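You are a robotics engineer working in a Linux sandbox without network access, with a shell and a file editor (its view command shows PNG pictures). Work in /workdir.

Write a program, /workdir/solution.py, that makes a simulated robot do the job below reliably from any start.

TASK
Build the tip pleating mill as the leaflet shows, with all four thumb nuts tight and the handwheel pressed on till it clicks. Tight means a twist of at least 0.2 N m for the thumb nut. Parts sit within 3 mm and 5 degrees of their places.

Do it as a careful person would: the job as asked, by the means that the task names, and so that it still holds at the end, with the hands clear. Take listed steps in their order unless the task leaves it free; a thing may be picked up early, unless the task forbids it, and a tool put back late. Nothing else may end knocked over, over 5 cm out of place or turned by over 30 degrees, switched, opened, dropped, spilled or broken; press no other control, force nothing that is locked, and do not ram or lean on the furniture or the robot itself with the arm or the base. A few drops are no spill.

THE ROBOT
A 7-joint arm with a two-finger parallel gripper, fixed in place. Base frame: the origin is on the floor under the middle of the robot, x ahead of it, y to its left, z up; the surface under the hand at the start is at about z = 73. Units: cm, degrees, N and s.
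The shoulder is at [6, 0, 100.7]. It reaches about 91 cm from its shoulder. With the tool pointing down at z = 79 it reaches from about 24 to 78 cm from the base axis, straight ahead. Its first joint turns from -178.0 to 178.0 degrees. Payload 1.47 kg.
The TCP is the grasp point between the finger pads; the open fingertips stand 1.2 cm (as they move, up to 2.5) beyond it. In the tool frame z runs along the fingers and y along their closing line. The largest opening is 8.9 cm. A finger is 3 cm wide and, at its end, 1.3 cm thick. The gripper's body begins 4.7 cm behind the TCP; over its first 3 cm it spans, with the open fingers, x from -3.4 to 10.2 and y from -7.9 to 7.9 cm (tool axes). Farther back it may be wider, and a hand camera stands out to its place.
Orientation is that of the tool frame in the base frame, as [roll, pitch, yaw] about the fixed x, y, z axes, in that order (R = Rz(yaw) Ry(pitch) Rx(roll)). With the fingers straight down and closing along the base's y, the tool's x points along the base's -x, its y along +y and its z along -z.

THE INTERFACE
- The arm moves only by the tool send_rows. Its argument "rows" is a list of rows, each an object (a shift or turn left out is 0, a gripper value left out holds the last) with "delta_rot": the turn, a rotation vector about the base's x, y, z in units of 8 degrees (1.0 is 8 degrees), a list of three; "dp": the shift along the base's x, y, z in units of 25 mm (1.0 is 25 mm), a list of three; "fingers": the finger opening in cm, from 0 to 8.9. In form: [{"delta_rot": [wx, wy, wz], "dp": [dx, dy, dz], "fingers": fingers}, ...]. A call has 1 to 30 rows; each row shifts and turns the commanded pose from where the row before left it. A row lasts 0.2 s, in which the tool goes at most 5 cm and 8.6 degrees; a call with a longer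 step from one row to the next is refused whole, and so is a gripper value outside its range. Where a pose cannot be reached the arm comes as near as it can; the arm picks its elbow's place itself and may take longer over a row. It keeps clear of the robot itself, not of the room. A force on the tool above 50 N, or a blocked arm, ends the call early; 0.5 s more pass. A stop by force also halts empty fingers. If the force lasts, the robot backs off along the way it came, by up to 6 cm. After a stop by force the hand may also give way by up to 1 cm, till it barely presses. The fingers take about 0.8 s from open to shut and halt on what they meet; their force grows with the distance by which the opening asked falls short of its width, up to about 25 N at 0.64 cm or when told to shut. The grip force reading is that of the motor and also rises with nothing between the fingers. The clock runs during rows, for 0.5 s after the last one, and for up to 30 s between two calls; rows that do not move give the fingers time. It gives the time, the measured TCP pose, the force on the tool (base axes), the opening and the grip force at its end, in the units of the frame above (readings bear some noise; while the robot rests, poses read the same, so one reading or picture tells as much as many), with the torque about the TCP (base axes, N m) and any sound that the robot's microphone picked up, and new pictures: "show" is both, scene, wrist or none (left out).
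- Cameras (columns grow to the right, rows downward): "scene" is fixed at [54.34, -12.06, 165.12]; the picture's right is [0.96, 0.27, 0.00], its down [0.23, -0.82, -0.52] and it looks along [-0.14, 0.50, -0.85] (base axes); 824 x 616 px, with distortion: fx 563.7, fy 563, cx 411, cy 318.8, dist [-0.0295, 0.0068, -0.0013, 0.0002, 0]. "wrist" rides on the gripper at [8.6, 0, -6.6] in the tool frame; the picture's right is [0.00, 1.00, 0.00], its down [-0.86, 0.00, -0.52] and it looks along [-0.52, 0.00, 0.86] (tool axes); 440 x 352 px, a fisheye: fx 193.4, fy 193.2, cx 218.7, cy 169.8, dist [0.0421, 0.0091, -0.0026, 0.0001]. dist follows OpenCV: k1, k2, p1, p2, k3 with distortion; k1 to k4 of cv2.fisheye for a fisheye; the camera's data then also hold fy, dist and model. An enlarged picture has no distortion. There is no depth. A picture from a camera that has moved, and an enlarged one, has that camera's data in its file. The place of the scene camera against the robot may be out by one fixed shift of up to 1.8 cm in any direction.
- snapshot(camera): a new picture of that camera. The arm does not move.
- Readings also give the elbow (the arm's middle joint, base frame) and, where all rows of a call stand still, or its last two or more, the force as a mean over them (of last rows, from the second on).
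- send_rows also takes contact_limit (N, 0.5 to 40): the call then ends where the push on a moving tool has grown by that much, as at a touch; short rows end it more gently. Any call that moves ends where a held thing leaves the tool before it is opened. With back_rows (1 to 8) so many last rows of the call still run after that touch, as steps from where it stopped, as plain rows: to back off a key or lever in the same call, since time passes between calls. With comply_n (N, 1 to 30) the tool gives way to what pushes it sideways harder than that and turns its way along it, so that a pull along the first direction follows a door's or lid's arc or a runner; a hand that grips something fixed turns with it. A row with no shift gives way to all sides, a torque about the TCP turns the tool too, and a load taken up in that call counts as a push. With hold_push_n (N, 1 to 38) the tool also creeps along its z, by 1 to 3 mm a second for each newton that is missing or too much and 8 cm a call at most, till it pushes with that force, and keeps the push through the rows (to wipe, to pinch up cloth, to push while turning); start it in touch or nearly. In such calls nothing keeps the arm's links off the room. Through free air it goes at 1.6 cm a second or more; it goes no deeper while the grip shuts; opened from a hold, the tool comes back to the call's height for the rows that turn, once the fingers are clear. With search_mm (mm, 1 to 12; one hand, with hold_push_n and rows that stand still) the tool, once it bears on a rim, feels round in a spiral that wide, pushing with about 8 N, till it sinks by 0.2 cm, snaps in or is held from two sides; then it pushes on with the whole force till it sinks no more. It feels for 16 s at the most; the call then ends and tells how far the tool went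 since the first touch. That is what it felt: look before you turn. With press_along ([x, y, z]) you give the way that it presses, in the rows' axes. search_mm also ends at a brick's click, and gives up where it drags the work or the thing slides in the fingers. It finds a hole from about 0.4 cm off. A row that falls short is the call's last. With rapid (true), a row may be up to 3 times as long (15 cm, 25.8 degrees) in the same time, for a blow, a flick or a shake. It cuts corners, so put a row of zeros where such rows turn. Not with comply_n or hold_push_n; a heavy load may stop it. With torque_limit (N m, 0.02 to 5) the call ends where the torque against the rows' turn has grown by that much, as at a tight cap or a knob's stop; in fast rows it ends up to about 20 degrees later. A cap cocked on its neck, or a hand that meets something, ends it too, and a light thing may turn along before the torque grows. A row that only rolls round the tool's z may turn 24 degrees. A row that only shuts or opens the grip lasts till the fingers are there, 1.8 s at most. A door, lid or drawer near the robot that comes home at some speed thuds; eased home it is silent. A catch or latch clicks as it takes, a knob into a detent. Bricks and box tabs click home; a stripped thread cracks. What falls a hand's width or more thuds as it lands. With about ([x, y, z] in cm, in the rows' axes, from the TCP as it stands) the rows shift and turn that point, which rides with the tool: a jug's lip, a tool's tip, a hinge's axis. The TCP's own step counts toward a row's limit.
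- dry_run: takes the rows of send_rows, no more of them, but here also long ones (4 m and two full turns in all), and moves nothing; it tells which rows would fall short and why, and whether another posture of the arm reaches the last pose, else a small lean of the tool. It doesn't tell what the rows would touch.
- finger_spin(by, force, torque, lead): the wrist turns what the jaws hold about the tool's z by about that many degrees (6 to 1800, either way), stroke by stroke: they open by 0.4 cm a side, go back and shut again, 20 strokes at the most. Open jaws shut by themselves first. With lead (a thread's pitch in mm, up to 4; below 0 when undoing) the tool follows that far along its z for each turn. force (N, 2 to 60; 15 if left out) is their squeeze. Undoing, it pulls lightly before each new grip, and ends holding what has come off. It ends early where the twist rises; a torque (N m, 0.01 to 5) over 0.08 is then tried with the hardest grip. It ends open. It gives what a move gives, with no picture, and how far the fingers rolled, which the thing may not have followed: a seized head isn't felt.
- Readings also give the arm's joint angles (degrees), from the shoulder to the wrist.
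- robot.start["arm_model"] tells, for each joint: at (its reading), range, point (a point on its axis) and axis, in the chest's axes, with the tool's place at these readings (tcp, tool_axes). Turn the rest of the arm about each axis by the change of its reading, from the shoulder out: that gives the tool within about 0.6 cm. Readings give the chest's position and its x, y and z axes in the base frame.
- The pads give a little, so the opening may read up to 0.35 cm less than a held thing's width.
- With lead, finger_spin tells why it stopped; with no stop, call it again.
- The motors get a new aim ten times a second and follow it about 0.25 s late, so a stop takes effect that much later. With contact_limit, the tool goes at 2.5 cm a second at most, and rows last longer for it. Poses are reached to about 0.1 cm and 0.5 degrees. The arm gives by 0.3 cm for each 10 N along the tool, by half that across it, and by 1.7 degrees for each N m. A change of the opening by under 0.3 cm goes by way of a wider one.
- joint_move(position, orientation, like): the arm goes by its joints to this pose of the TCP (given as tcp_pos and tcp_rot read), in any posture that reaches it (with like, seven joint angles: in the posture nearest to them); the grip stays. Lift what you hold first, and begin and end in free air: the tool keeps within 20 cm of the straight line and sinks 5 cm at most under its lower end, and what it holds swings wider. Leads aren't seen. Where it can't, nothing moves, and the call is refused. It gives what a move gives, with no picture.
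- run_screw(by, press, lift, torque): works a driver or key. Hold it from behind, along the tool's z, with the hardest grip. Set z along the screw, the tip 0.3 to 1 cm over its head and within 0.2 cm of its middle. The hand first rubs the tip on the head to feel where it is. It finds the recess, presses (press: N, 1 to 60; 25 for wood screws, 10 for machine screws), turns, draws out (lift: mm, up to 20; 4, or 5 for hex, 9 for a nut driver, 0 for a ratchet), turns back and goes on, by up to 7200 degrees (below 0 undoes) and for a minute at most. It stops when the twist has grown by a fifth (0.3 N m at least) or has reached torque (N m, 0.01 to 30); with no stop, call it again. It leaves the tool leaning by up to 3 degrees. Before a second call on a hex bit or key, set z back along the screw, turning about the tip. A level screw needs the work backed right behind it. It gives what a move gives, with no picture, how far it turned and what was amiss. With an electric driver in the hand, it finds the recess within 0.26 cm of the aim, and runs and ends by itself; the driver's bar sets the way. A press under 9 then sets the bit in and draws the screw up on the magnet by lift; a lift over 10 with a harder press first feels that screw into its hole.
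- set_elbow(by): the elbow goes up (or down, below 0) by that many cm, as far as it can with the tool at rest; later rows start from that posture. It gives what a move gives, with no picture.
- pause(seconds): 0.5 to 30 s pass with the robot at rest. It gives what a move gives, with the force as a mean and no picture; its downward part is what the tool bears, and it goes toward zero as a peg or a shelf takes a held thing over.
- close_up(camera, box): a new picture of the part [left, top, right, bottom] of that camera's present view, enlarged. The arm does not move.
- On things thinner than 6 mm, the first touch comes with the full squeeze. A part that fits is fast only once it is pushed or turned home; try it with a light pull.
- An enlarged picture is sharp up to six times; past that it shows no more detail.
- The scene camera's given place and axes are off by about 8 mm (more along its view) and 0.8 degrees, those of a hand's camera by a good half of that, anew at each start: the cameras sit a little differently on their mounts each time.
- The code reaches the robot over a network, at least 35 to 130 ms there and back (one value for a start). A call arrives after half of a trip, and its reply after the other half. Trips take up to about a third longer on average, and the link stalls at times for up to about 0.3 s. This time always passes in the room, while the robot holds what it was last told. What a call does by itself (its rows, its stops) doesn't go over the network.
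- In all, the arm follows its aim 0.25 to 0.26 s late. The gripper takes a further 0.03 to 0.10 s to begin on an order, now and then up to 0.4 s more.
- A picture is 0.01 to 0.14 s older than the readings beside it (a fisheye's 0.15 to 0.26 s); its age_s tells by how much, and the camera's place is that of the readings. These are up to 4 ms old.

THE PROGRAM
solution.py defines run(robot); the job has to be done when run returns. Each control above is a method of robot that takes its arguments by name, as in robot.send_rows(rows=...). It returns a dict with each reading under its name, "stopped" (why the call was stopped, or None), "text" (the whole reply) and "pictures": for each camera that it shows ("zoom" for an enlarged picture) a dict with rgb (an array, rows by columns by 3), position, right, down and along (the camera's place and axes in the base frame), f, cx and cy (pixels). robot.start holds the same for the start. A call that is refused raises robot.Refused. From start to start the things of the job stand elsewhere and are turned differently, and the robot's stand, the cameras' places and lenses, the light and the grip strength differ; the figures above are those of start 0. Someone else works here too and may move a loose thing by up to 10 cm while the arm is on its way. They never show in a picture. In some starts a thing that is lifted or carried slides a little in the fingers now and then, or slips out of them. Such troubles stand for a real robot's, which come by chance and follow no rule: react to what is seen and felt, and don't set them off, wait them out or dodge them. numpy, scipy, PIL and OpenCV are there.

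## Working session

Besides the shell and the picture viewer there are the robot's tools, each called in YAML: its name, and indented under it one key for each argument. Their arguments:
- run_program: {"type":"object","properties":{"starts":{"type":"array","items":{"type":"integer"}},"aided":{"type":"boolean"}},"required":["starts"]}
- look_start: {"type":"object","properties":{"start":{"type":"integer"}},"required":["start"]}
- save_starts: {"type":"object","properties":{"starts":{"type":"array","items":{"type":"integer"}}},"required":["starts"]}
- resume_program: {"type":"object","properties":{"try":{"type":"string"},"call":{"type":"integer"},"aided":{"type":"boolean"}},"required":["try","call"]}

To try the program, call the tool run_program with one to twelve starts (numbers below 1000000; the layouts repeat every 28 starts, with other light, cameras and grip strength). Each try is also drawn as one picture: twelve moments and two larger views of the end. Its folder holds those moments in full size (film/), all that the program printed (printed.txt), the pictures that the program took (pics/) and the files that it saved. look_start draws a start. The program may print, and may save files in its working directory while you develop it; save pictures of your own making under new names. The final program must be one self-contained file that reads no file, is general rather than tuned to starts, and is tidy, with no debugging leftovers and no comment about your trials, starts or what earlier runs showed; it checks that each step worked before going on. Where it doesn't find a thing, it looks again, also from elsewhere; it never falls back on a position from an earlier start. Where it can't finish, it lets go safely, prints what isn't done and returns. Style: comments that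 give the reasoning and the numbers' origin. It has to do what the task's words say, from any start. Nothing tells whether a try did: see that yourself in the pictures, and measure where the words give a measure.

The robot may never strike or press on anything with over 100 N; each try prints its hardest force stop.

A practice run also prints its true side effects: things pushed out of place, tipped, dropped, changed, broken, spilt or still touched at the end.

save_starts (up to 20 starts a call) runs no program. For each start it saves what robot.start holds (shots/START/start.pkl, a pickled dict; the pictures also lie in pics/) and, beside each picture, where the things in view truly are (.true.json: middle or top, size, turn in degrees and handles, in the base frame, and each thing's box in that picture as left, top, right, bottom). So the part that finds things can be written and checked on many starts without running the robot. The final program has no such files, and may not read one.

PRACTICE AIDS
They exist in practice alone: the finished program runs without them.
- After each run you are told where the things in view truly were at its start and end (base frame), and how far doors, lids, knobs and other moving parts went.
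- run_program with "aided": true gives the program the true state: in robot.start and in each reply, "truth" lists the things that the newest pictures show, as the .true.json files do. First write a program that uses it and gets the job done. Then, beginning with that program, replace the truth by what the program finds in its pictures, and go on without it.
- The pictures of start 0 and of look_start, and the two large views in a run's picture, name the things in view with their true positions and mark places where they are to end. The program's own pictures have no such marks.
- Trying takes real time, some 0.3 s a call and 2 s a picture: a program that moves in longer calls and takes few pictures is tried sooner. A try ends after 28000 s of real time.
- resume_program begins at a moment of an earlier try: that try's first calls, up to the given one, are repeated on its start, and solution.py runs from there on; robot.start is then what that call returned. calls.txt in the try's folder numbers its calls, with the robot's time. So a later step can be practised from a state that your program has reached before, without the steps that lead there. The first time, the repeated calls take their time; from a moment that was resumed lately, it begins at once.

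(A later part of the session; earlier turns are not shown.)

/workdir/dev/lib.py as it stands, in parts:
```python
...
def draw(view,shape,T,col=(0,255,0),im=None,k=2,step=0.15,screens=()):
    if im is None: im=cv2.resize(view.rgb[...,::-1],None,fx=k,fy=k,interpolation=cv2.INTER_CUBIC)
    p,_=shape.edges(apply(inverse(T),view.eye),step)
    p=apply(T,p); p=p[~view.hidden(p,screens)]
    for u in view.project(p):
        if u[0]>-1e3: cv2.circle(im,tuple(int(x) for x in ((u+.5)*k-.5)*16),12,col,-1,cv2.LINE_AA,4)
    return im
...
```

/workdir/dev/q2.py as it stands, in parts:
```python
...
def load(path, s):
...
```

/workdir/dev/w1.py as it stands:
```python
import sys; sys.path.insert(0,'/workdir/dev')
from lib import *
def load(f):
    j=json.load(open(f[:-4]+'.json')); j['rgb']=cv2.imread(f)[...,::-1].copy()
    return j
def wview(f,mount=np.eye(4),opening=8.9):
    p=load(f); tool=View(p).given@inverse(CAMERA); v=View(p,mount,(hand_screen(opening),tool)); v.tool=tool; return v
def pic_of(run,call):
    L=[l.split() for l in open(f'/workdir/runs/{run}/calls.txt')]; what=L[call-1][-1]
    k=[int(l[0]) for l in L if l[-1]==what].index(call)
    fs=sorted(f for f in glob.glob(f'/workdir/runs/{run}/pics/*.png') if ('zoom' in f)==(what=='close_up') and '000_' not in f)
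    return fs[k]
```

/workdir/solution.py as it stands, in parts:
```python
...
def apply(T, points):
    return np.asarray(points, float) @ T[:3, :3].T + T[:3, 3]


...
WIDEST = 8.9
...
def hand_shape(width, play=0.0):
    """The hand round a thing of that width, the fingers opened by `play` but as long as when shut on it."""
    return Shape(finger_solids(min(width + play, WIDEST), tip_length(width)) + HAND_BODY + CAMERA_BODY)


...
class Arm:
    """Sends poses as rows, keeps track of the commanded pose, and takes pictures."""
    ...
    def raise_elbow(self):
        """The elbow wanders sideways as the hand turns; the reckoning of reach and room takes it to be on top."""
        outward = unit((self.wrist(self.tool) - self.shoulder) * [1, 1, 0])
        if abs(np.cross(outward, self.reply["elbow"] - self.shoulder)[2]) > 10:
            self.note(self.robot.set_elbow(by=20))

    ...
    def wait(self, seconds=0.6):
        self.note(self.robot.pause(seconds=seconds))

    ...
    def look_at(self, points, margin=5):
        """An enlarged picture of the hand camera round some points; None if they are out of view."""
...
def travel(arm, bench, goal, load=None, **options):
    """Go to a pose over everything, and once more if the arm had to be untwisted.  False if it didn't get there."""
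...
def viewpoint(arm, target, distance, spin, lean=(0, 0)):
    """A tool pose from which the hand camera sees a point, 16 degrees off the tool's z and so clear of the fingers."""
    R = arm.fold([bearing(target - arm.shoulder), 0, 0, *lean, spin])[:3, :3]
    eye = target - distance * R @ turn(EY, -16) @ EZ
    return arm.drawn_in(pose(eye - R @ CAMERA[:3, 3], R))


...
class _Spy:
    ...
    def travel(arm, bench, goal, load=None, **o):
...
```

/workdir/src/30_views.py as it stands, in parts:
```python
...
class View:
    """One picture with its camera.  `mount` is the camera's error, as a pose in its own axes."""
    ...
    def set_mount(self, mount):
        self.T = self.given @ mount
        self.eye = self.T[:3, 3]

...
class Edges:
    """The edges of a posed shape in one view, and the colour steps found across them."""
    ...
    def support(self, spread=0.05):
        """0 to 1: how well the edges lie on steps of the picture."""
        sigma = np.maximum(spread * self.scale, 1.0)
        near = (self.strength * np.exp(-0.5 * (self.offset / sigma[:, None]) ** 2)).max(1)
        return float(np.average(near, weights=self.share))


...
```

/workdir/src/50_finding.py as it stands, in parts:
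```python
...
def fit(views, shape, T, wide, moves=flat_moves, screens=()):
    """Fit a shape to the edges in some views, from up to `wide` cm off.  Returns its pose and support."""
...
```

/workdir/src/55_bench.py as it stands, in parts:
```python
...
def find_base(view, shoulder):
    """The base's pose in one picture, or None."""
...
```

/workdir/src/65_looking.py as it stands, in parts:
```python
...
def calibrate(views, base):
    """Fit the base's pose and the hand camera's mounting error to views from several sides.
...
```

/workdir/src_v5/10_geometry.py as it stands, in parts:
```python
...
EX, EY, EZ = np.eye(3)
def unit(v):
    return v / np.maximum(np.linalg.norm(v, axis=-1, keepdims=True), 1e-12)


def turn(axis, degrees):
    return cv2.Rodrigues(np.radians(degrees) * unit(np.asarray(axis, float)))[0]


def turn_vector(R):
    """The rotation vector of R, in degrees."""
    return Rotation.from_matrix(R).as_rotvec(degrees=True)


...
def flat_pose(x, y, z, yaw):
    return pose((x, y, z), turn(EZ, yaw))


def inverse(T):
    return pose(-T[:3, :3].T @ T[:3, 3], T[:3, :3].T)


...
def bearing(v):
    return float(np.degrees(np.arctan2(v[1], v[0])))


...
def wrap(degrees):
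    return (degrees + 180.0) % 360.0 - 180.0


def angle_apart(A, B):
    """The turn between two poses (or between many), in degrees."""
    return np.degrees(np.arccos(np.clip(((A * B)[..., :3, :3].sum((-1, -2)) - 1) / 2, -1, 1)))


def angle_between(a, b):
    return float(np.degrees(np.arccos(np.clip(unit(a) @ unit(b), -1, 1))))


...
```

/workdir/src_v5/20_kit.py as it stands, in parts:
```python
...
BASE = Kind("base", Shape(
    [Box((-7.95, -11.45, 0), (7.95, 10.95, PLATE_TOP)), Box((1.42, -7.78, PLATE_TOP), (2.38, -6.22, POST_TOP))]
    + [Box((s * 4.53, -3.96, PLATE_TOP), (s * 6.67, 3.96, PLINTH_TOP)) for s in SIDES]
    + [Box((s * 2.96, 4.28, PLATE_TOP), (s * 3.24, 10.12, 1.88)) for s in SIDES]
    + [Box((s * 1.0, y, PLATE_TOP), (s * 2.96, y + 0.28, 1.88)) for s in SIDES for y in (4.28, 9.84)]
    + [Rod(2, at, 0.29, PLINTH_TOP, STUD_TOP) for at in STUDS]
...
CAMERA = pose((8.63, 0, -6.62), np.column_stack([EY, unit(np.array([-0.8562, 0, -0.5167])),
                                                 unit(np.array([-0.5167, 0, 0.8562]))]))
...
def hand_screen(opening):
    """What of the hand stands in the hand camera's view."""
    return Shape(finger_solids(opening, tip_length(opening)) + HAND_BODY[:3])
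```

```bash
cd /workdir && cat dev/t1.py | head -30; cat > dev/c1.py <<'EOF'
import sys; sys.path.insert(0,'/workdir/dev')
from t1 import *
import re
sh=np.array([6,0,100.7])
def views(run):
    out=[]
    for f in sorted(glob.glob(f'{run}/pics/*_zoom.png'))[:4]:
        p=load(f); tool=View(p).given@inverse(CAMERA); out.append(View(p,np.eye(4),(hand_screen(8.9),tool)))
    p=load(sorted(glob.glob(f'{run}/pics/*_wrist.png'))[1]); tool=View(p).given@inverse(CAMERA)
    return out,View(p,np.eye(4),(hand_screen(8.9),tool))
def true_base(T):
    yaw=round(bearing(T[:,0])/45)*45; R=turn(EZ,yaw); q=R.T@T[:3,3]
    return yaw,q
def show(tag,r):
    yaw,q=true_base(r[0]); return '%s yaw %+.2f xy %s z %.2f m %s %s sup %.2f'%(tag,bearing(r[0][:,0])-yaw,q[:2].round(2),q[2],r[1][:3,3].round(2),turn_vector(r[1][:3,:3]).round(2),r[2])
if __name__=='__main__':
    for run in sys.argv[1:]:
        v,w=views(run); b0=find_base(w,sh)
        if b0 is None: b0=find_base(View(load(f'{run}/pics/000_scene.png')),sh); print('scene')
        print(run,'rough yaw %.1f'%bearing(b0[:,0]),b0[:3,3])
        r=calibrate(v,b0); print(show('  1',r))
        if 'start215' in run:
            ims=[draw(x,BASE.shape,r[0],k=1) for x in v]
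            h=max(i.shape[0] for i in ims); ims=[cv2.resize(i,(640,int(640*i.shape[0]/i.shape[1]))) for i in ims]; h=max(i.shape[0] for i in ims)
            ims=[cv2.copyMakeBorder(i,0,h-i.shape[0],0,0,0) for i in ims]
            cv2.imwrite('/workdir/pics/cal215.png',np.vstack([np.hstack(ims[:2]),np.hstack(ims[2:])]))
        r=calibrate(v,r[0]); print(show('  2',r))
        r=calibrate(v,r[0]); print(show('  3',r))
EOF
python dev/c1.py runs/032_start215 runs/031_start201 runs/032_start214 runs/031_start197
```

```text
import sys; sys.path.insert(0,'/workdir/dev')
from w1 import *
def setup(run):
    import re
    L=[l for l in open(f'runs/{run}/log.txt') if 'calib' in l]
    l=max(L,key=lambda l:float(l.split()[-1])); n=[float(x) for x in re.findall(r'-?\d+\.\d*',l)]
    base=flat_pose(n[0],n[1],73,n[3]); mount=pose(n[4:7],Rotation.from_rotvec(n[7:10],degrees=True).as_matrix())
    return base,mount
if __name__=='__main__':
  ims=[]
  for run,f,o in (('017_start10','019',3.1),('017_start10','002',8.9),('017_start7','166',3.1)):
    base,mount=setup(run); v=wview(f'runs/{run}/pics/{f}_wrist.png',mount,o)
    top=TopView(v,Chart(base[:3,3],64,.25))
    ims+=[v.rgb[...,::-1],(np.dstack([top.wood*255,top.like(BROWN.tint)*255,top.seen*80])[::-1]).astype('u1')]
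  mont(ims,3,500) if 0 else mont(ims[::2]+ims[1::2],3,480)
runs/032_start215 rough yaw -44.6 [40.18  36.214 73.   ]
  1 yaw +1.95 xy [ 3.06 54.  ] z 72.83 m [-0.03 -0.15  0.54] [-0.29 -0.   -1.49] sup 0.42
  2 yaw +1.97 xy [ 3.06 54.  ] z 72.83 m [-0.04 -0.14  0.55] [-0.28  0.02 -1.51] sup 0.41
  3 yaw +1.95 xy [ 3.06 54.  ] z 72.83 m [-0.03 -0.15  0.54] [-0.29 -0.   -1.49] sup 0.41
runs/031_start201 rough yaw -45.1 [47.597 21.451 73.   ]
  1 yaw -0.62 xy [18.   49.04] z 72.95 m [ 0.38 -0.39 -0.25] [ 0.24 -0.41  0.47] sup 0.55
  2 yaw -0.62 xy [18.   49.04] z 72.95 m [ 0.38 -0.39 -0.25] [ 0.24 -0.41  0.47] sup 0.55
  3 yaw -0.62 xy [18.   49.04] z 72.95 m [ 0.38 -0.39 -0.25] [ 0.24 -0.41  0.46] sup 0.55
runs/032_start214 rough yaw -45.0 [46.96 21.92 73.  ]
  1 yaw +0.48 xy [17.96 48.98] z 72.85 m [ 0.24 -0.21 -0.52] [-0.82  0.1  -0.42] sup 0.50
  2 yaw +0.48 xy [17.96 48.98] z 72.85 m [ 0.24 -0.21 -0.52] [-0.82  0.1  -0.42] sup 0.50
  3 yaw +0.48 xy [17.96 48.98] z 72.85 m [ 0.24 -0.21 -0.52] [-0.83  0.1  -0.42] sup 0.50
runs/031_start197 rough yaw -90.1 [44.047  5.419 73.   ]
  1 yaw +0.40 xy [-6.94 44.  ] z 72.90 m [0.  0.3 0.8] [-0.93  0.38 -0.1 ] sup 0.55
  2 yaw +0.40 xy [-6.94 44.  ] z 72.90 m [0.  0.3 0.8] [-0.93  0.38 -0.1 ] sup 0.55
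  3 yaw +0.40 xy [-6.94 44.  ] z 72.90 m [0.  0.3 0.8] [-0.93  0.38 -0.1 ] sup 0.55
```

View /workdir/pics/cal215.png

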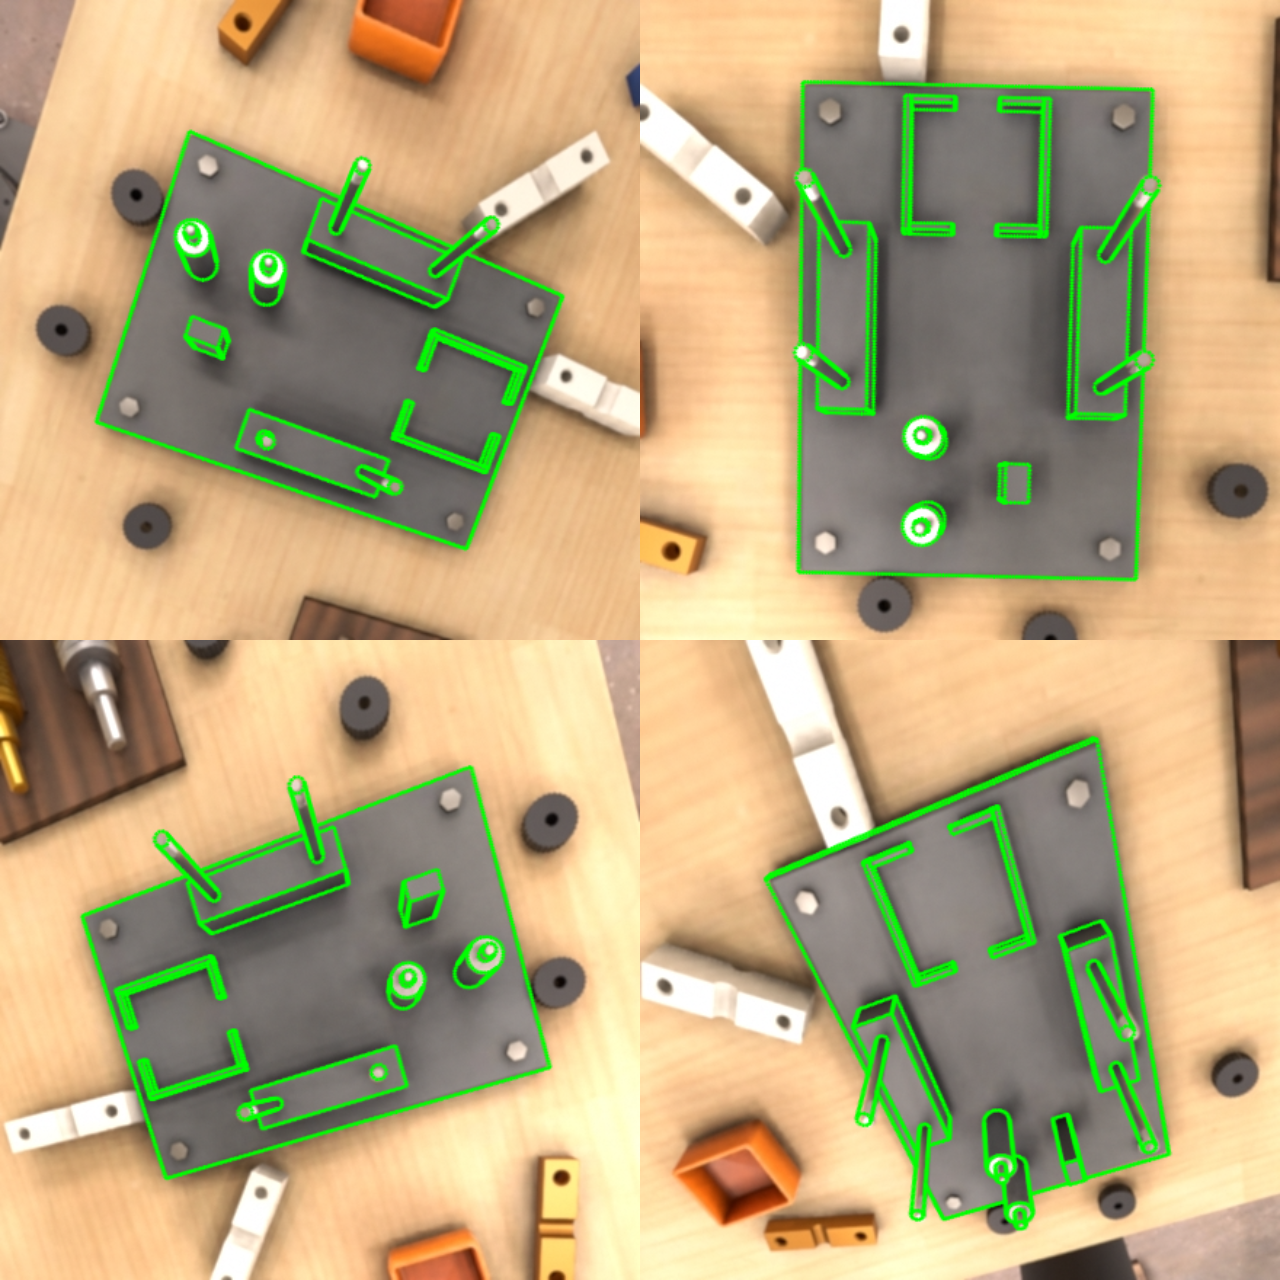

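```bash
cd /workdir && cat > dev/c2.py <<'EOF'
import sys; sys.path.insert(0,'/workdir/dev')
from c1 import *
for run in sys.argv[1:]:
    v,w=views(run); b0=find_base(w,sh); r=calibrate(v,b0); print(run,show('',r))
    for x in v:
        x.set_mount(r[1]); e=Edges(x,BASE.shape,r[0],0.12); s=unit(r[0][:3,3]-x.eye)
        T,sup=fit([x],BASE.shape,r[0],0.3,six_moves)
        print('   off-vertical %.0f az %.0f sup %.2f'%(angle_between(s,-EZ),bearing(s),e.support()),'own fit sup %.2f'%sup,(T[:3,3]-r[0][:3,3]).round(2),turn_vector(T[:3,:3]@r[0][:3,:3].T).round(2))
    for f in sorted(glob.glob(f'{run}/pics/*_zoom.json'))[:4]: print('   ',{k:x for k,x in json.load(open(f)).items() if k in('age_s','f','fy','cx','cy')})
    for k in range(4):
        print(show('  without %d'%k,calibrate(v[:k]+v[k+1:],b0)))
EOF
python dev/c2.py runs/032_start215 runs/031_start201; head -3 runs/032_start215/log.txt | cut -c1-300; head -14 runs/032_start215/calls.txt; cat runs/032_start215/pics/000_wrist.json; cat runs/031_start201/pics/000_wrist.json
```

```text
runs/032_start215  yaw +1.95 xy [ 3.06 54.  ] z 72.83 m [-0.03 -0.15  0.54] [-0.29 -0.   -1.49] sup 0.42
   off-vertical 10 az 101 sup 0.54 own fit sup 0.54 [ 0.   -0.01  0.01] [-0.2  -0.21 -0.01]
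   off-vertical 10 az 45 sup 0.54 own fit sup 0.56 [-0.02  0.   -0.  ] [-0.18 -0.08  0.01]
   off-vertical 10 az -17 sup 0.53 own fit sup 0.55 [0.01 0.01 0.01] [-0.34  0.03 -0.11]
   off-vertical 23 az -145 sup 0.41 own fit sup 0.54 [ 0.05 -0.    0.07] [ 0.96  0.16 -0.38]
    {'f': 418.9, 'cx': 234.6, 'cy': 347.3, 'age_s': 0.169}
    {'f': 512.2, 'cx': 222.1, 'cy': 354.2, 'age_s': 0.182}
    {'f': 422.6, 'cx': 196.5, 'cy': 354.2, 'age_s': 0.171}
    {'f': 413.3, 'cx': 243.2, 'cy': 401.1, 'age_s': 0.177}
  without 0 yaw +2.21 xy [ 3.08 54.  ] z 72.82 m [ 0.   -0.26  0.52] [-0.45  0.04 -1.77] sup 0.42
  without 1 yaw +1.37 xy [ 3.08 53.99] z 72.82 m [-0.32 -0.15  0.58] [-0.28  0.27 -0.8 ] sup 0.47
  without 2 yaw +1.55 xy [ 3.07 53.97] z 72.82 m [-0.32 -0.06  0.61] [-0.16  0.35 -0.98] sup 0.48
  without 3 yaw +0.30 xy [ 3.05 53.99] z 72.87 m [-0.09 -0.14  0.5 ] [-0.27 -0.29  0.11] sup 0.54
runs/031_start201  yaw -0.62 xy [18.   49.04] z 72.95 m [ 0.38 -0.39 -0.25] [ 0.24 -0.41  0.47] sup 0.55
   off-vertical 8 az 77 sup 0.63 own fit sup 0.64 [0.01 0.   0.04] [-0.06  0.06  0.04]
   off-vertical 10 az 35 sup 0.62 own fit sup 0.63 [-0.02 -0.02  0.  ] [-0.01  0.1   0.02]
   off-vertical 10 az -26 sup 0.62 own fit sup 0.63 [ 0.01 -0.01  0.04] [-0.08 -0.06 -0.06]
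   off-vertical 24 az -169 sup 0.55 own fit sup 0.56 [-0.16 -0.07 -0.23] [-0.53  0.56  0.09]
    {'f': 485.5, 'cx': 242.7, 'cy': 342.4, 'age_s': 0.251}
    {'f': 442.8, 'cx': 216.8, 'cy': 345.1, 'age_s': 0.257}
    {'f': 393.7, 'cx': 203.9, 'cy': 350.7, 'age_s': 0.253}
    {'f': 379.4, 'cx': 235.5, 'cy': 398.2, 'age_s': 0.234}
  without 0 yaw -0.39 xy [18.01 49.02] z 72.92 m [ 0.44 -0.39 -0.23] [ 0.24 -0.43  0.22] sup 0.56
  without 1 yaw -0.45 xy [18.   49.05] z 72.97 m [ 0.39 -0.41 -0.27] [ 0.19 -0.39  0.29] sup 0.55
  without 2 yaw -0.18 xy [17.98 49.05] z 72.90 m [ 0.39 -0.39 -0.2 ] [ 0.29 -0.37  0.05] sup 0.56
  without 3 yaw -0.73 xy [17.99 49.  ] z 73.26 m [ 0.33 -0.35 -0.54] [ 0.25 -0.37  0.59] sup 0.63
[11 22s]     set_elbow ['out of reach, approached as far as the arm can: row 1'] F [-0.5, 0.0, 0.3] o 8.89
[11 23s] elbow [26.7, 5.75, 121.5] > [20.89, 8.95, 124.7] [20.9, 27.1, 35.4, 75.8, -13.9, 91.8, 28.5] 1.3999999999999986
[13 23s] calib base [40.35 36.01 72.83] -43.03 mount [-0.04 -0.14  0.54] [-0.28  0.02 -1.51] sup 0.41
1 3.8 s send_rows
2 3.9 s snapshot
3 4.8 s close_up
4 10.7 s send_rows
5 10.7 s snapshot
6 10.8 s close_up
7 16.6 s send_rows
8 16.6 s snapshot
9 16.7 s close_up
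10 21.5 s send_rows
11 22.9 s set_elbow
12 22.9 s snapshot
13 23.0 s close_up
14 44.9 s send_rows
{"position": [19.95, 39.64, 109.73], "right": [-0.0008, 1.0, -0.0003], "down": [0.856, 0.0008, 0.5171], "along": [0.5171, 0.0001, -0.856], "f": 193.4, "cx": 218.7, "cy": 169.8, "fy": 193.2, "dist": [0.0421, 0.0091, -0.0026, 0.0001], "model": "fisheye", "age_s": 0.177}{"position": [27.52, 11.12, 118.18], "right": [-0.0026, 1.0, 0.0008], "down": [0.8556, 0.0017, 0.5176], "along": [0.5176, 0.0021, -0.8556], "f": 193.4, "cx": 218.7, "cy": 169.8, "fy": 193.2, "dist": [0.0421, 0.0091, -0.0026, 0.0001], "model": "fisheye", "age_s": 0.233}
```

```bash
cd /workdir && cat > /tmp/x.py <<'EOF'

def run(robot):
    arm=Arm(robot); base=find_base(View(robot.start["pictures"]["scene"]), arm.shoulder)
    import pickle
    out=[]; first = 1 if arm.spin(arm.tool) > 0 else -1
    for spin, lean in ((110, (25, 0)), (90,(-20,0)), (0, (0, -28)), (-110, (-25, 0)), (-90,(20,0)), (-20, (0, 10)), (0,(0,-45)), (60,(0,0))):
        spin*=first; lean=(lean[0]*first,lean[1])
        T=viewpoint(arm, apply(base, 4 * EZ), 33, spin, lean)
        ok=travel(arm,None,T,fingers=WIDEST); r=arm.reply; arm.raise_elbow(); e=arm.reply is not r
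        v0=arm.look_at(apply(base, BASE.shape.corners), 15); arm.wait()
        v=arm.look_at(apply(base, BASE.shape.corners), 15) if e else v0
        out.append((v0.__dict__|dict(hand=None),v.__dict__|dict(hand=None),e))
        print(spin,int(ok),int(e),'z%.0f'%(apply(arm.tool,hand_shape(8.9).corners)[:,2].min()-73),end='; ')
    pickle.dump((base,out),open('views.pkl','wb'))
EOF
cat src/*.py /tmp/x.py > solution.py
```

```text
(no output)
```

run_program:
  starts: [215,201,214,197,198,207]

```text
start 215: the program ran to its end; ended at 52 s after 31 calls; force stops 0; side effects: none; picture: runs/033_start215/film.png
truly, at the start (base frame, cm): brown bearing block middle [21.7, 40.8, 73.7], turned -151.0 degrees; brown bearing block middle [9.5, 64.3, 73.7], turned 138.0 degrees; white bearing block middle [36.5, 49.7, 74.5], turned 7.0 degrees; white bearing block middle [48.6, 48.9, 74.5], turned -48.0 degrees; blue bearing block middle [21.1, 60.3, 74.0], turned 127.0 degrees; blue bearing block middle [33.7, 62.0, 74.0], turned -4.0 degrees; steel roller middle [60.9, 23.5, 75.3], turned 46.0 degrees; brass roller middle [64.0, 28.9, 75.3], turned 46.0 degrees; feed guide middle [77.1, 33.7, 74.0], turned 47.0 degrees; catch tray middle [25.1, 47.0, 74.5], turned 137.0 degrees; handwheel middle [72.3, 19.7, 76.3], turned -134.0 degrees; thumb nut middle [32.9, 23.1, 73.7], turned 79.0 degrees; thumb nut middle [44.1, 22.1, 73.7], turned -159.0 degrees; thumb nut middle [28.5, 29.6, 73.7], turned -33.0 degrees; thumb nut middle [53.7, 22.0, 73.7], turned -138.0 degrees
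truly, at the end (base frame, cm): brown bearing block middle [21.7, 40.8, 73.7], turned -151.0 degrees; brown bearing block middle [9.5, 64.3, 73.7], turned 138.0 degrees; white bearing block middle [36.5, 49.7, 74.5], turned 7.0 degrees; white bearing block middle [48.6, 48.9, 74.5], turned -48.0 degrees; blue bearing block middle [21.1, 60.3, 74.0], turned 127.0 degrees; blue bearing block middle [33.7, 62.0, 74.0], turned -4.0 degrees; steel roller middle [60.9, 23.5, 75.3], turned 46.0 degrees; brass roller middle [64.0, 28.9, 75.3], turned 46.0 degrees; feed guide middle [77.1, 33.7, 74.0], turned 47.0 degrees; catch tray middle [25.1, 47.0, 74.5], turned 137.0 degrees; handwheel middle [72.3, 19.7, 76.3], turned -134.0 degrees; thumb nut middle [32.9, 23.1, 73.7], turned 79.0 degrees; thumb nut middle [44.1, 22.1, 73.7], turned -159.0 degrees; thumb nut middle [28.5, 29.6, 73.7], turned -33.0 degrees; thumb nut middle [53.7, 22.0, 73.7], turned -138.0 degrees; roller board middle [64.5, 24.4, 73.6], turned -44.0 degrees
110 1 0 z24; 90 1 0 z26; 0 1 0 z24; -110 1 0 z24; -90 1 0 z26; -20 1 0 z27; 0 1 1 z20; 60 1 1 z28;

start 201: the program ran to its end; ended at 55 s after 33 calls; force stops 0; side effects: none; picture: runs/033_start201/film.png
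truly, at the start (base frame, cm): brown bearing block middle [27.4, 25.3, 73.7], turned -90.0 degrees; brown bearing block middle [26.5, 34.5, 73.7], turned 120.0 degrees; white bearing block middle [36.7, 45.7, 74.5], turned 17.0 degrees; white bearing block middle [48.5, 45.3, 74.5], turned 74.0 degrees; blue bearing block middle [39.2, 59.1, 74.0], turned 163.0 degrees; blue bearing block middle [56.8, 38.2, 74.0], turned -83.0 degrees; steel roller middle [57.9, 6.6, 75.3], turned 40.0 degrees; brass roller middle [61.5, 11.7, 75.3], turned 40.0 degrees; feed guide middle [87.2, 17.9, 74.0], turned 164.0 degrees; catch tray middle [16.2, 40.3, 74.5], turned 81.0 degrees; handwheel middle [68.9, 1.7, 76.3], turned -140.0 degrees; thumb nut middle [51.1, -1.8, 73.7], turned -38.0 degrees; thumb nut middle [67.6, -10.5, 73.7], turned -78.0 degrees; thumb nut middle [63.8, 28.4, 73.7], turned 145.0 degrees; thumb nut middle [39.5, 30.3, 73.7], turned 30.0 degrees
truly, at the end (base frame, cm): brown bearing block middle [27.4, 25.3, 73.7], turned -90.0 degrees; brown bearing block middle [26.5, 34.5, 73.7], turned 120.0 degrees; white bearing block middle [36.7, 45.7, 74.5], turned 17.0 degrees; white bearing block middle [48.5, 45.3, 74.5], turned 74.0 degrees; blue bearing block middle [39.2, 59.1, 74.0], turned 163.0 degrees; blue bearing block middle [56.8, 38.2, 74.0], turned -83.0 degrees; steel roller middle [57.9, 6.6, 75.3], turned 40.0 degrees; brass roller middle [61.5, 11.7, 75.3], turned 40.0 degrees; feed guide middle [87.2, 17.9, 74.0], turned 164.0 degrees; catch tray middle [16.2, 40.3, 74.5], turned 81.0 degrees; handwheel middle [68.9, 1.7, 76.3], turned -140.0 degrees; thumb nut middle [51.1, -1.8, 73.7], turned -38.0 degrees; thumb nut middle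 [67.6, -10.5, 73.7], turned -78.0 degrees; thumb nut middle [63.8, 28.4, 73.7], turned 145.0 degrees; thumb nut middle [39.5, 30.3, 73.7], turned 30.0 degrees; roller board middle [61.6, 7.1, 73.6], turned -50.0 degrees
110 1 0 z24; 90 1 0 z26; 0 1 1 z25; -110 1 0 z24; -90 1 0 z26; -20 1 0 z27; 0 0 1 z21; 60 1 1 z28;

start 214: the program ran to its end; ended at 43 s after 24 calls; force stops 0; side effects: none; picture: runs/033_start214/film.png
truly, at the start (base frame, cm): brown bearing block middle [24.8, 47.9, 73.7], turned 151.0 degrees; brown bearing block middle [38.8, 39.4, 73.7], turned 155.0 degrees; white bearing block middle [34.3, 30.7, 74.5], turned -21.0 degrees; white bearing block middle [50.6, 38.5, 74.5], turned 78.0 degrees; blue bearing block middle [45.0, 50.6, 74.0], turned 62.0 degrees; blue bearing block middle [30.8, 43.2, 74.0], turned 146.0 degrees; steel roller middle [65.8, 10.2, 75.3], turned 39.0 degrees; brass roller middle [69.5, 15.2, 75.3], turned 39.0 degrees; feed guide middle [62.2, -1.5, 74.0], turned 79.0 degrees; catch tray middle [24.8, 36.1, 74.5], turned 75.0 degrees; handwheel middle [76.7, 5.1, 76.3], turned -141.0 degrees; thumb nut middle [62.1, 27.6, 73.7], turned 40.0 degrees; thumb nut middle [46.3, 1.0, 73.7], turned -132.0 degrees; thumb nut middle [50.3, 7.5, 73.7], turned -26.0 degrees; thumb nut middle [53.1, -7.6, 73.7], turned 39.0 degrees
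truly, at the end (base frame, cm): brown bearing block middle [24.8, 47.9, 73.7], turned 151.0 degrees; brown bearing block middle [38.8, 39.4, 73.7], turned 155.0 degrees; white bearing block middle [34.3, 30.7, 74.5], turned -21.0 degrees; white bearing block middle [50.6, 38.5, 74.5], turned 78.0 degrees; blue bearing block middle [45.0, 50.6, 74.0], turned 62.0 degrees; blue bearing block middle [30.8, 43.2, 74.0], turned 146.0 degrees; steel roller middle [65.8, 10.2, 75.3], turned 39.0 degrees; brass roller middle [69.5, 15.2, 75.3], turned 39.0 degrees; feed guide middle [62.2, -1.5, 74.0], turned 79.0 degrees; catch tray middle [24.8, 36.1, 74.5], turned 75.0 degrees; handwheel middle [76.7, 5.1, 76.3], turned -141.0 degrees; thumb nut middle [62.1, 27.6, 73.7], turned 40.0 degrees; thumb nut middle [46.3, 1.0, 73.7], turned -132.0 degrees; thumb nut middle [50.3, 7.5, 73.7], turned -26.0 degrees; thumb nut middle [53.1, -7.6, 73.7], turned 39.0 degrees; roller board middle [69.5, 10.7, 73.6], turned -51.0 degrees
110 1 0 z24; 90 1 0 z26; 0 1 0 z25; -110 1 0 z24; -90 1 0 z26; -20 1 0 z27; 0 0 0 z21; 60 1 0 z28;

start 197: the program ran to its end; ended at 51 s after 27 calls; force stops 0; side effects: none; picture: runs/033_start197/film.png
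truly, at the start (base frame, cm): brown bearing block middle [58.1, 48.0, 73.7], turned -137.0 degrees; brown bearing block middle [50.4, 22.8, 73.7], turned -104.0 degrees; white bearing block middle [61.0, 33.4, 74.5], turned 91.0 degrees; white bearing block middle [44.7, 34.5, 74.5], turned -95.0 degrees; blue bearing block middle [61.8, 23.3, 74.0], turned 158.0 degrees; blue bearing block middle [30.3, 28.7, 74.0], turned -30.0 degrees; steel roller middle [50.8, -11.7, 75.3], turned 4.0 degrees; brass roller middle [56.7, -9.8, 75.3], turned 4.0 degrees; feed guide middle [39.8, -16.9, 74.0], turned 38.0 degrees; catch tray middle [39.7, 19.9, 74.5], turned 67.0 degrees; handwheel middle [56.7, -22.1, 76.3], turned -176.0 degrees; thumb nut middle [35.1, -8.3, 73.7], turned 92.0 degrees; thumb nut middle [70.1, -29.6, 73.7], turned -73.0 degrees; thumb nut middle [63.9, -29.3, 73.7], turned 31.0 degrees; thumb nut middle [63.4, 2.2, 73.7], turned 162.0 degrees; roller board middle [54.0, -13.4, 73.6], turned -86.0 degrees
truly, at the end (base frame, cm): brown bearing block middle [58.1, 48.0, 73.7], turned -137.0 degrees; brown bearing block middle [50.4, 22.8, 73.7], turned -104.0 degrees; white bearing block middle [61.0, 33.4, 74.5], turned 91.0 degrees; white bearing block middle [44.7, 34.5, 74.5], turned -95.0 degrees; blue bearing block middle [61.8, 23.3, 74.0], turned 158.0 degrees; blue bearing block middle [30.3, 28.7, 74.0], turned -30.0 degrees; steel roller middle [50.8, -11.7, 75.3], turned 4.0 degrees; brass roller middle [56.7, -9.8, 75.3], turned 4.0 degrees; feed guide middle [39.8, -16.9, 74.0], turned 38.0 degrees; catch tray middle [39.7, 19.9, 74.5], turned 67.0 degrees; handwheel middle [56.7, -22.1, 76.3], turned -176.0 degrees; thumb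 nut middle [35.1, -8.3, 73.7], turned 92.0 degrees; thumb nut middle [63.4, 2.2, 73.7], turned 162.0 degrees; roller board middle [54.0, -13.4, 73.6], turned -86.0 degrees; leaflet middle [79.4, 3.9, 86.3], turned -92.0 degrees
-110 1 0 z24; -90 1 0 z26; 0 1 0 z25; 110 1 0 z24; 90 1 0 z26; 20 1 0 z27; 0 0 0 z23; -60 1 0 z28;

start 198: the program ran to its end; ended at 51 s after 27 calls; force stops 0; side effects: none; picture: runs/033_start198/film.png
truly, at the start (base frame, cm): brown bearing block middle [56.0, 10.2, 73.7], turned 109.0 degrees; brown bearing block middle [69.0, 11.1, 73.7], turned 107.0 degrees; white bearing block middle [72.9, -2.0, 74.5], turned -176.0 degrees; white bearing block middle [63.6, 28.6, 74.5], turned -104.0 degrees; blue bearing block middle [44.0, 18.4, 74.0], turned 40.0 degrees; blue bearing block middle [41.6, 29.6, 74.0], turned 98.0 degrees; steel roller middle [61.7, -21.6, 75.3], turned 1.0 degrees; brass roller middle [67.7, -20.0, 75.3], turned 0.0 degrees; feed guide middle [54.2, -47.2, 74.0], turned 86.0 degrees; catch tray middle [54.7, 40.8, 74.5], turned 130.0 degrees; handwheel middle [67.0, -32.4, 76.3], turned -180.0 degrees; thumb nut middle [47.8, 8.9, 73.7], turned 116.0 degrees; thumb nut middle [81.9, -29.8, 73.7], turned -44.0 degrees; thumb nut middle [66.7, -6.9, 73.7], turned -26.0 degrees; thumb nut middle [42.1, -41.8, 73.7], turned 173.0 degrees
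truly, at the end (base frame, cm): brown bearing block middle [56.0, 10.2, 73.7], turned 109.0 degrees; brown bearing block middle [69.0, 11.1, 73.7], turned 107.0 degrees; white bearing block middle [72.9, -2.0, 74.5], turned -176.0 degrees; white bearing block middle [63.6, 28.6, 74.5], turned -104.0 degrees; blue bearing block middle [44.0, 18.4, 74.0], turned 40.0 degrees; blue bearing block middle [41.6, 29.6, 74.0], turned 98.0 degrees; steel roller middle [61.7, -21.6, 75.3], turned 1.0 degrees; brass roller middle [67.7, -20.0, 75.3], turned 0.0 degrees; feed guide middle [54.2, -47.2, 74.0], turned 86.0 degrees; catch tray middle [54.7, 40.8, 74.5], turned 130.0 degrees; handwheel middle [67.0, -32.4, 76.3], turned -180.0 degrees; thumb nut middle [47.8, 8.9, 73.7], turned 116.0 degrees; thumb nut middle [81.9, -29.8, 73.7], turned -44.0 degrees; thumb nut middle [66.7, -6.9, 73.7], turned -26.0 degrees; thumb nut middle [42.1, -41.8, 73.7], turned 173.0 degrees; roller board middle [64.9, -23.5, 73.6], turned -89.0 degrees
-110 1 0 z24; -90 1 0 z26; 0 1 0 z25; 110 1 0 z24; 90 1 0 z25; 20 1 0 z27; 0 0 0 z21; -60 1 0 z28;

start 207: the program ran to its end; ended at 52 s after 31 calls; force stops 0; side effects: none; picture: runs/033_start207/film.png
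truly, at the start (base frame, cm): brown bearing block middle [33.0, 34.6, 73.7], turned 51.0 degrees; brown bearing block middle [34.8, 42.6, 73.7], turned 32.0 degrees; white bearing block middle [19.2, 48.9, 74.5], turned -107.0 degrees; white bearing block middle [57.8, 37.7, 74.5], turned -158.0 degrees; blue bearing block middle [49.5, 38.7, 74.0], turned -132.0 degrees; blue bearing block middle [20.7, 33.4, 74.0], turned 89.0 degrees; steel roller middle [66.8, 10.9, 75.3], turned 45.0 degrees; brass roller middle [69.9, 16.2, 75.3], turned 45.0 degrees; feed guide middle [65.1, -4.3, 74.0], turned 134.0 degrees; catch tray middle [41.2, 53.8, 74.5], turned 168.0 degrees; handwheel middle [78.1, 6.9, 76.3], turned -135.0 degrees; thumb nut middle [59.0, 7.0, 73.7], turned 40.0 degrees; thumb nut middle [65.3, 26.9, 73.7], turned 136.0 degrees; thumb nut middle [66.8, -13.7, 73.7], turned 167.0 degrees; thumb nut middle [39.2, 9.9, 73.7], turned -94.0 degrees
truly, at the end (base frame, cm): brown bearing block middle [33.0, 34.6, 73.7], turned 51.0 degrees; brown bearing block middle [34.8, 42.6, 73.7], turned 32.0 degrees; white bearing block middle [19.2, 48.9, 74.5], turned -107.0 degrees; white bearing block middle [57.8, 37.7, 74.5], turned -158.0 degrees; blue bearing block middle [49.5, 38.7, 74.0], turned -132.0 degrees; blue bearing block middle [20.7, 33.4, 74.0], turned 89.0 degrees; steel roller middle [66.8, 10.9, 75.3], turned 45.0 degrees; brass roller middle [69.9, 16.2, 75.3], turned 45.0 degrees; feed guide middle [65.1, -4.3, 74.0], turned 134.0 degrees; catch tray middle [41.2, 53.8, 74.5], turned 168.0 degrees; handwheel middle [78.1, 6.9, 76.3], turned -135.0 degrees; thumb nut middle [59.0, 7.0, 73.7], turned 40.0 degrees; thumb nut middle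 [65.3, 26.9, 73.7], turned 136.0 degrees; thumb nut middle [66.8, -13.7, 73.7], turned 167.0 degrees; thumb nut middle [39.2, 9.9, 73.7], turned -94.0 degrees; roller board middle [70.4, 11.7, 73.6], turned -45.0 degrees
110 1 0 z24; 90 1 0 z26; 0 1 0 z25; -110 1 0 z24; -90 1 0 z26; -20 1 0 z27; 0 0 1 z21; 60 1 1 z28;
```

```bash
cd /workdir && cat > dev/c3.py <<'EOF'
import sys; sys.path.insert(0,'/workdir/dev')
from c1 import *
def mk(d):
    v=View.__new__(View); v.__dict__.update(d); v.hand=(hand_screen(8.9),v.tool); return v
sets={'old':(0,2,3,5),'six':(0,1,2,3,4,5),'five':(0,1,2,3,4),'obl':(1,2,4,5),'all':(0,1,2,3,4,5,7)}
for run in sorted(glob.glob('/workdir/runs/033*')):
    b0,out=pickle.load(open(run+'/views.pkl','rb')); V=[mk(o[1]) for o in out]
    print(run[-8:])
    if np.abs(wrap(bearing(b0[:,0])+60))>90: b0=b0@flat_pose(0,0,0,180)
    for n,s in sets.items():
        r=calibrate([V[i] for i in s],b0); print(show('  %-4s'%n,r))
    for x,o in zip(V,out): x.set_mount(r[1])
    print('    ',[(round(angle_between(r[0][:3,3]-x.eye,-EZ)),round(Edges(x,BASE.shape,r[0],0.12).support(),2)) for x in V])
    for k,o in enumerate(out):
        if o[2]:
            x=mk(o[0]); x.set_mount(r[1]); print('     elbow',k,'sup before rest %.2f'%Edges(x,BASE.shape,r[0],0.12).support(),(o[0]['tool']-o[1]['tool'])[:3,3].round(2),angle_apart(o[0]['tool'],o[1]['tool']).round(2))
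EOF
python dev/c3.py
```

```text
start197
  old  yaw +0.54 xy [-6.92 43.99] z 72.89 m [0.18 0.35 0.86] [-0.87  0.2  -0.35] sup 0.56
  six  yaw +0.17 xy [-6.92 43.99] z 72.93 m [0.1  0.35 0.8 ] [-0.9   0.19  0.06] sup 0.55
  five yaw +0.09 xy [-6.93 43.98] z 72.94 m [0.11 0.38 0.79] [-0.86  0.17  0.13] sup 0.55
  obl  yaw +0.28 xy [-6.93 43.99] z 72.90 m [0.07 0.34 0.83] [-0.87  0.27 -0.01] sup 0.56
  all  yaw +0.19 xy [-6.92 43.99] z 72.93 m [0.11 0.35 0.81] [-0.89  0.18  0.04] sup 0.54
     [(9, 0.59), (32, 0.56), (11, 0.54), (11, 0.6), (30, 0.56), (23, 0.59), (17, 0.46), (15, 0.58)]
start198
  old  yaw -0.20 xy [ 2.96 54.09] z 72.89 m [-0.4   0.54  0.56] [-0.33  0.13  0.6 ] sup 0.57
  six  yaw -0.17 xy [ 2.95 54.07] z 72.94 m [-0.35  0.54  0.48] [-0.34  0.08  0.55] sup 0.54
  five yaw -0.11 xy [ 2.96 54.06] z 72.96 m [-0.36  0.58  0.48] [-0.29  0.1   0.49] sup 0.55
  obl  yaw -0.20 xy [ 2.96 54.06] z 72.97 m [-0.34  0.56  0.45] [-0.36  0.04  0.58] sup 0.55
  all  yaw -0.18 xy [ 2.96 54.07] z 72.94 m [-0.37  0.54  0.49] [-0.34  0.1   0.57] sup 0.54
     [(11, 0.57), (31, 0.58), (14, 0.6), (12, 0.57), (31, 0.54), (20, 0.56), (26, 0.48), (13, 0.57)]
start201
  old  yaw -0.41 xy [18.05 49.06] z 72.89 m [ 0.4  -0.41 -0.18] [ 0.31 -0.35  0.07] sup 0.55
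  six  yaw -0.35 xy [18.03 49.05] z 72.87 m [ 0.46 -0.47 -0.21] [ 0.19 -0.45  0.05] sup 0.51
  five yaw -0.37 xy [18.03 49.05] z 72.88 m [ 0.47 -0.46 -0.2 ] [ 0.2  -0.46  0.03] sup 0.51
  obl  yaw -0.14 xy [18.   49.03] z 72.93 m [ 0.45 -0.43 -0.27] [ 0.15 -0.42 -0.07] sup 0.57
  all  yaw -0.39 xy [18.02 49.04] z 72.87 m [ 0.46 -0.47 -0.21] [ 0.17 -0.47  0.1 ] sup 0.46
     [(8, 0.47), (35, 0.54), (11, 0.59), (13, 0.57), (31, 0.58), (22, 0.59), (24, 0.58), (17, 0.57)]
     elbow 2 sup before rest 0.57 [ 0.01  0.01 -0.02] 0.04
     elbow 6 sup before rest 0.58 [ 0.01 -0.   -0.  ] 0.0
     elbow 7 sup before rest 0.46 [-0.06  0.03  0.01] 0.06
start207
  old  yaw -0.31 xy [18.06 49.03] z 72.84 m [-0.12  0.27  0.24] [ 0.22 -0.17 -0.09] sup 0.54
  six  yaw +0.04 xy [18.06 49.01] z 72.91 m [-0.07  0.25  0.12] [ 0.14 -0.15 -0.46] sup 0.52
  five yaw +0.06 xy [18.05 49.01] z 72.92 m [-0.06  0.24  0.12] [ 0.13 -0.16 -0.47] sup 0.57
  obl  yaw +0.18 xy [18.05 49.  ] z 72.93 m [-0.09  0.29  0.05] [ 0.14 -0.07 -0.57] sup 0.52
  all  yaw -0.02 xy [18.05 49.02] z 72.91 m [-0.07  0.25  0.12] [ 0.13 -0.16 -0.4 ] sup 0.52
     [(12, 0.58), (31, 0.57), (12, 0.6), (10, 0.58), (32, 0.59), (21, 0.52), (26, 0.52), (13, 0.58)]
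     elbow 6 sup before rest 0.53 [0. 0. 0.] 0.0
     elbow 7 sup before rest 0.56 [ 0.   -0.01 -0.04] 0.05
start214
  old  yaw -0.32 xy [17.94 48.96] z 72.91 m [ 0.24 -0.19 -0.57] [-0.83 -0.08  0.34] sup 0.53
  six  yaw +0.15 xy [17.95 48.98] z 72.91 m [ 0.25 -0.25 -0.61] [-0.93  0.02 -0.11] sup 0.51
  five yaw +0.21 xy [17.95 48.98] z 72.91 m [ 0.26 -0.24 -0.61] [-0.92  0.02 -0.18] sup 0.51
  obl  yaw +0.11 xy [17.94 48.98] z 72.89 m [ 0.26 -0.27 -0.61] [-0.96 -0.02 -0.09] sup 0.52
  all  yaw +0.19 xy [17.95 48.98] z 72.92 m [ 0.24 -0.25 -0.61] [-0.94  0.05 -0.16] sup 0.51
     [(7, 0.59), (35, 0.51), (9, 0.55), (11, 0.56), (31, 0.55), (24, 0.52), (20, 0.53), (17, 0.53)]
start215
  old  yaw +0.40 xy [ 3.04 53.98] z 72.91 m [-0.15 -0.13  0.48] [-0.27 -0.18  0.04] sup 0.51
  six  yaw +0.17 xy [ 3.05 53.98] z 72.92 m [-0.15 -0.17  0.44] [-0.35 -0.24  0.27] sup 0.50
  five yaw +0.08 xy [ 3.04 53.98] z 72.92 m [-0.13 -0.17  0.43] [-0.35 -0.3   0.35] sup 0.51
  obl  yaw +0.24 xy [ 3.06 53.98] z 72.92 m [-0.18 -0.17  0.43] [-0.35 -0.17  0.22] sup 0.51
  all  yaw +0.15 xy [ 3.05 53.98] z 72.92 m [-0.16 -0.18  0.44] [-0.37 -0.23  0.28] sup 0.50
     [(10, 0.54), (33, 0.51), (11, 0.54), (11, 0.52), (32, 0.53), (23, 0.52), (26, 0.5), (15, 0.53)]
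     elbow 6 sup before rest 0.48 [-0.    0.01  0.  ] 0.01
     elbow 7 sup before rest 0.43 [-0.01  0.01  0.01] 0.02
```

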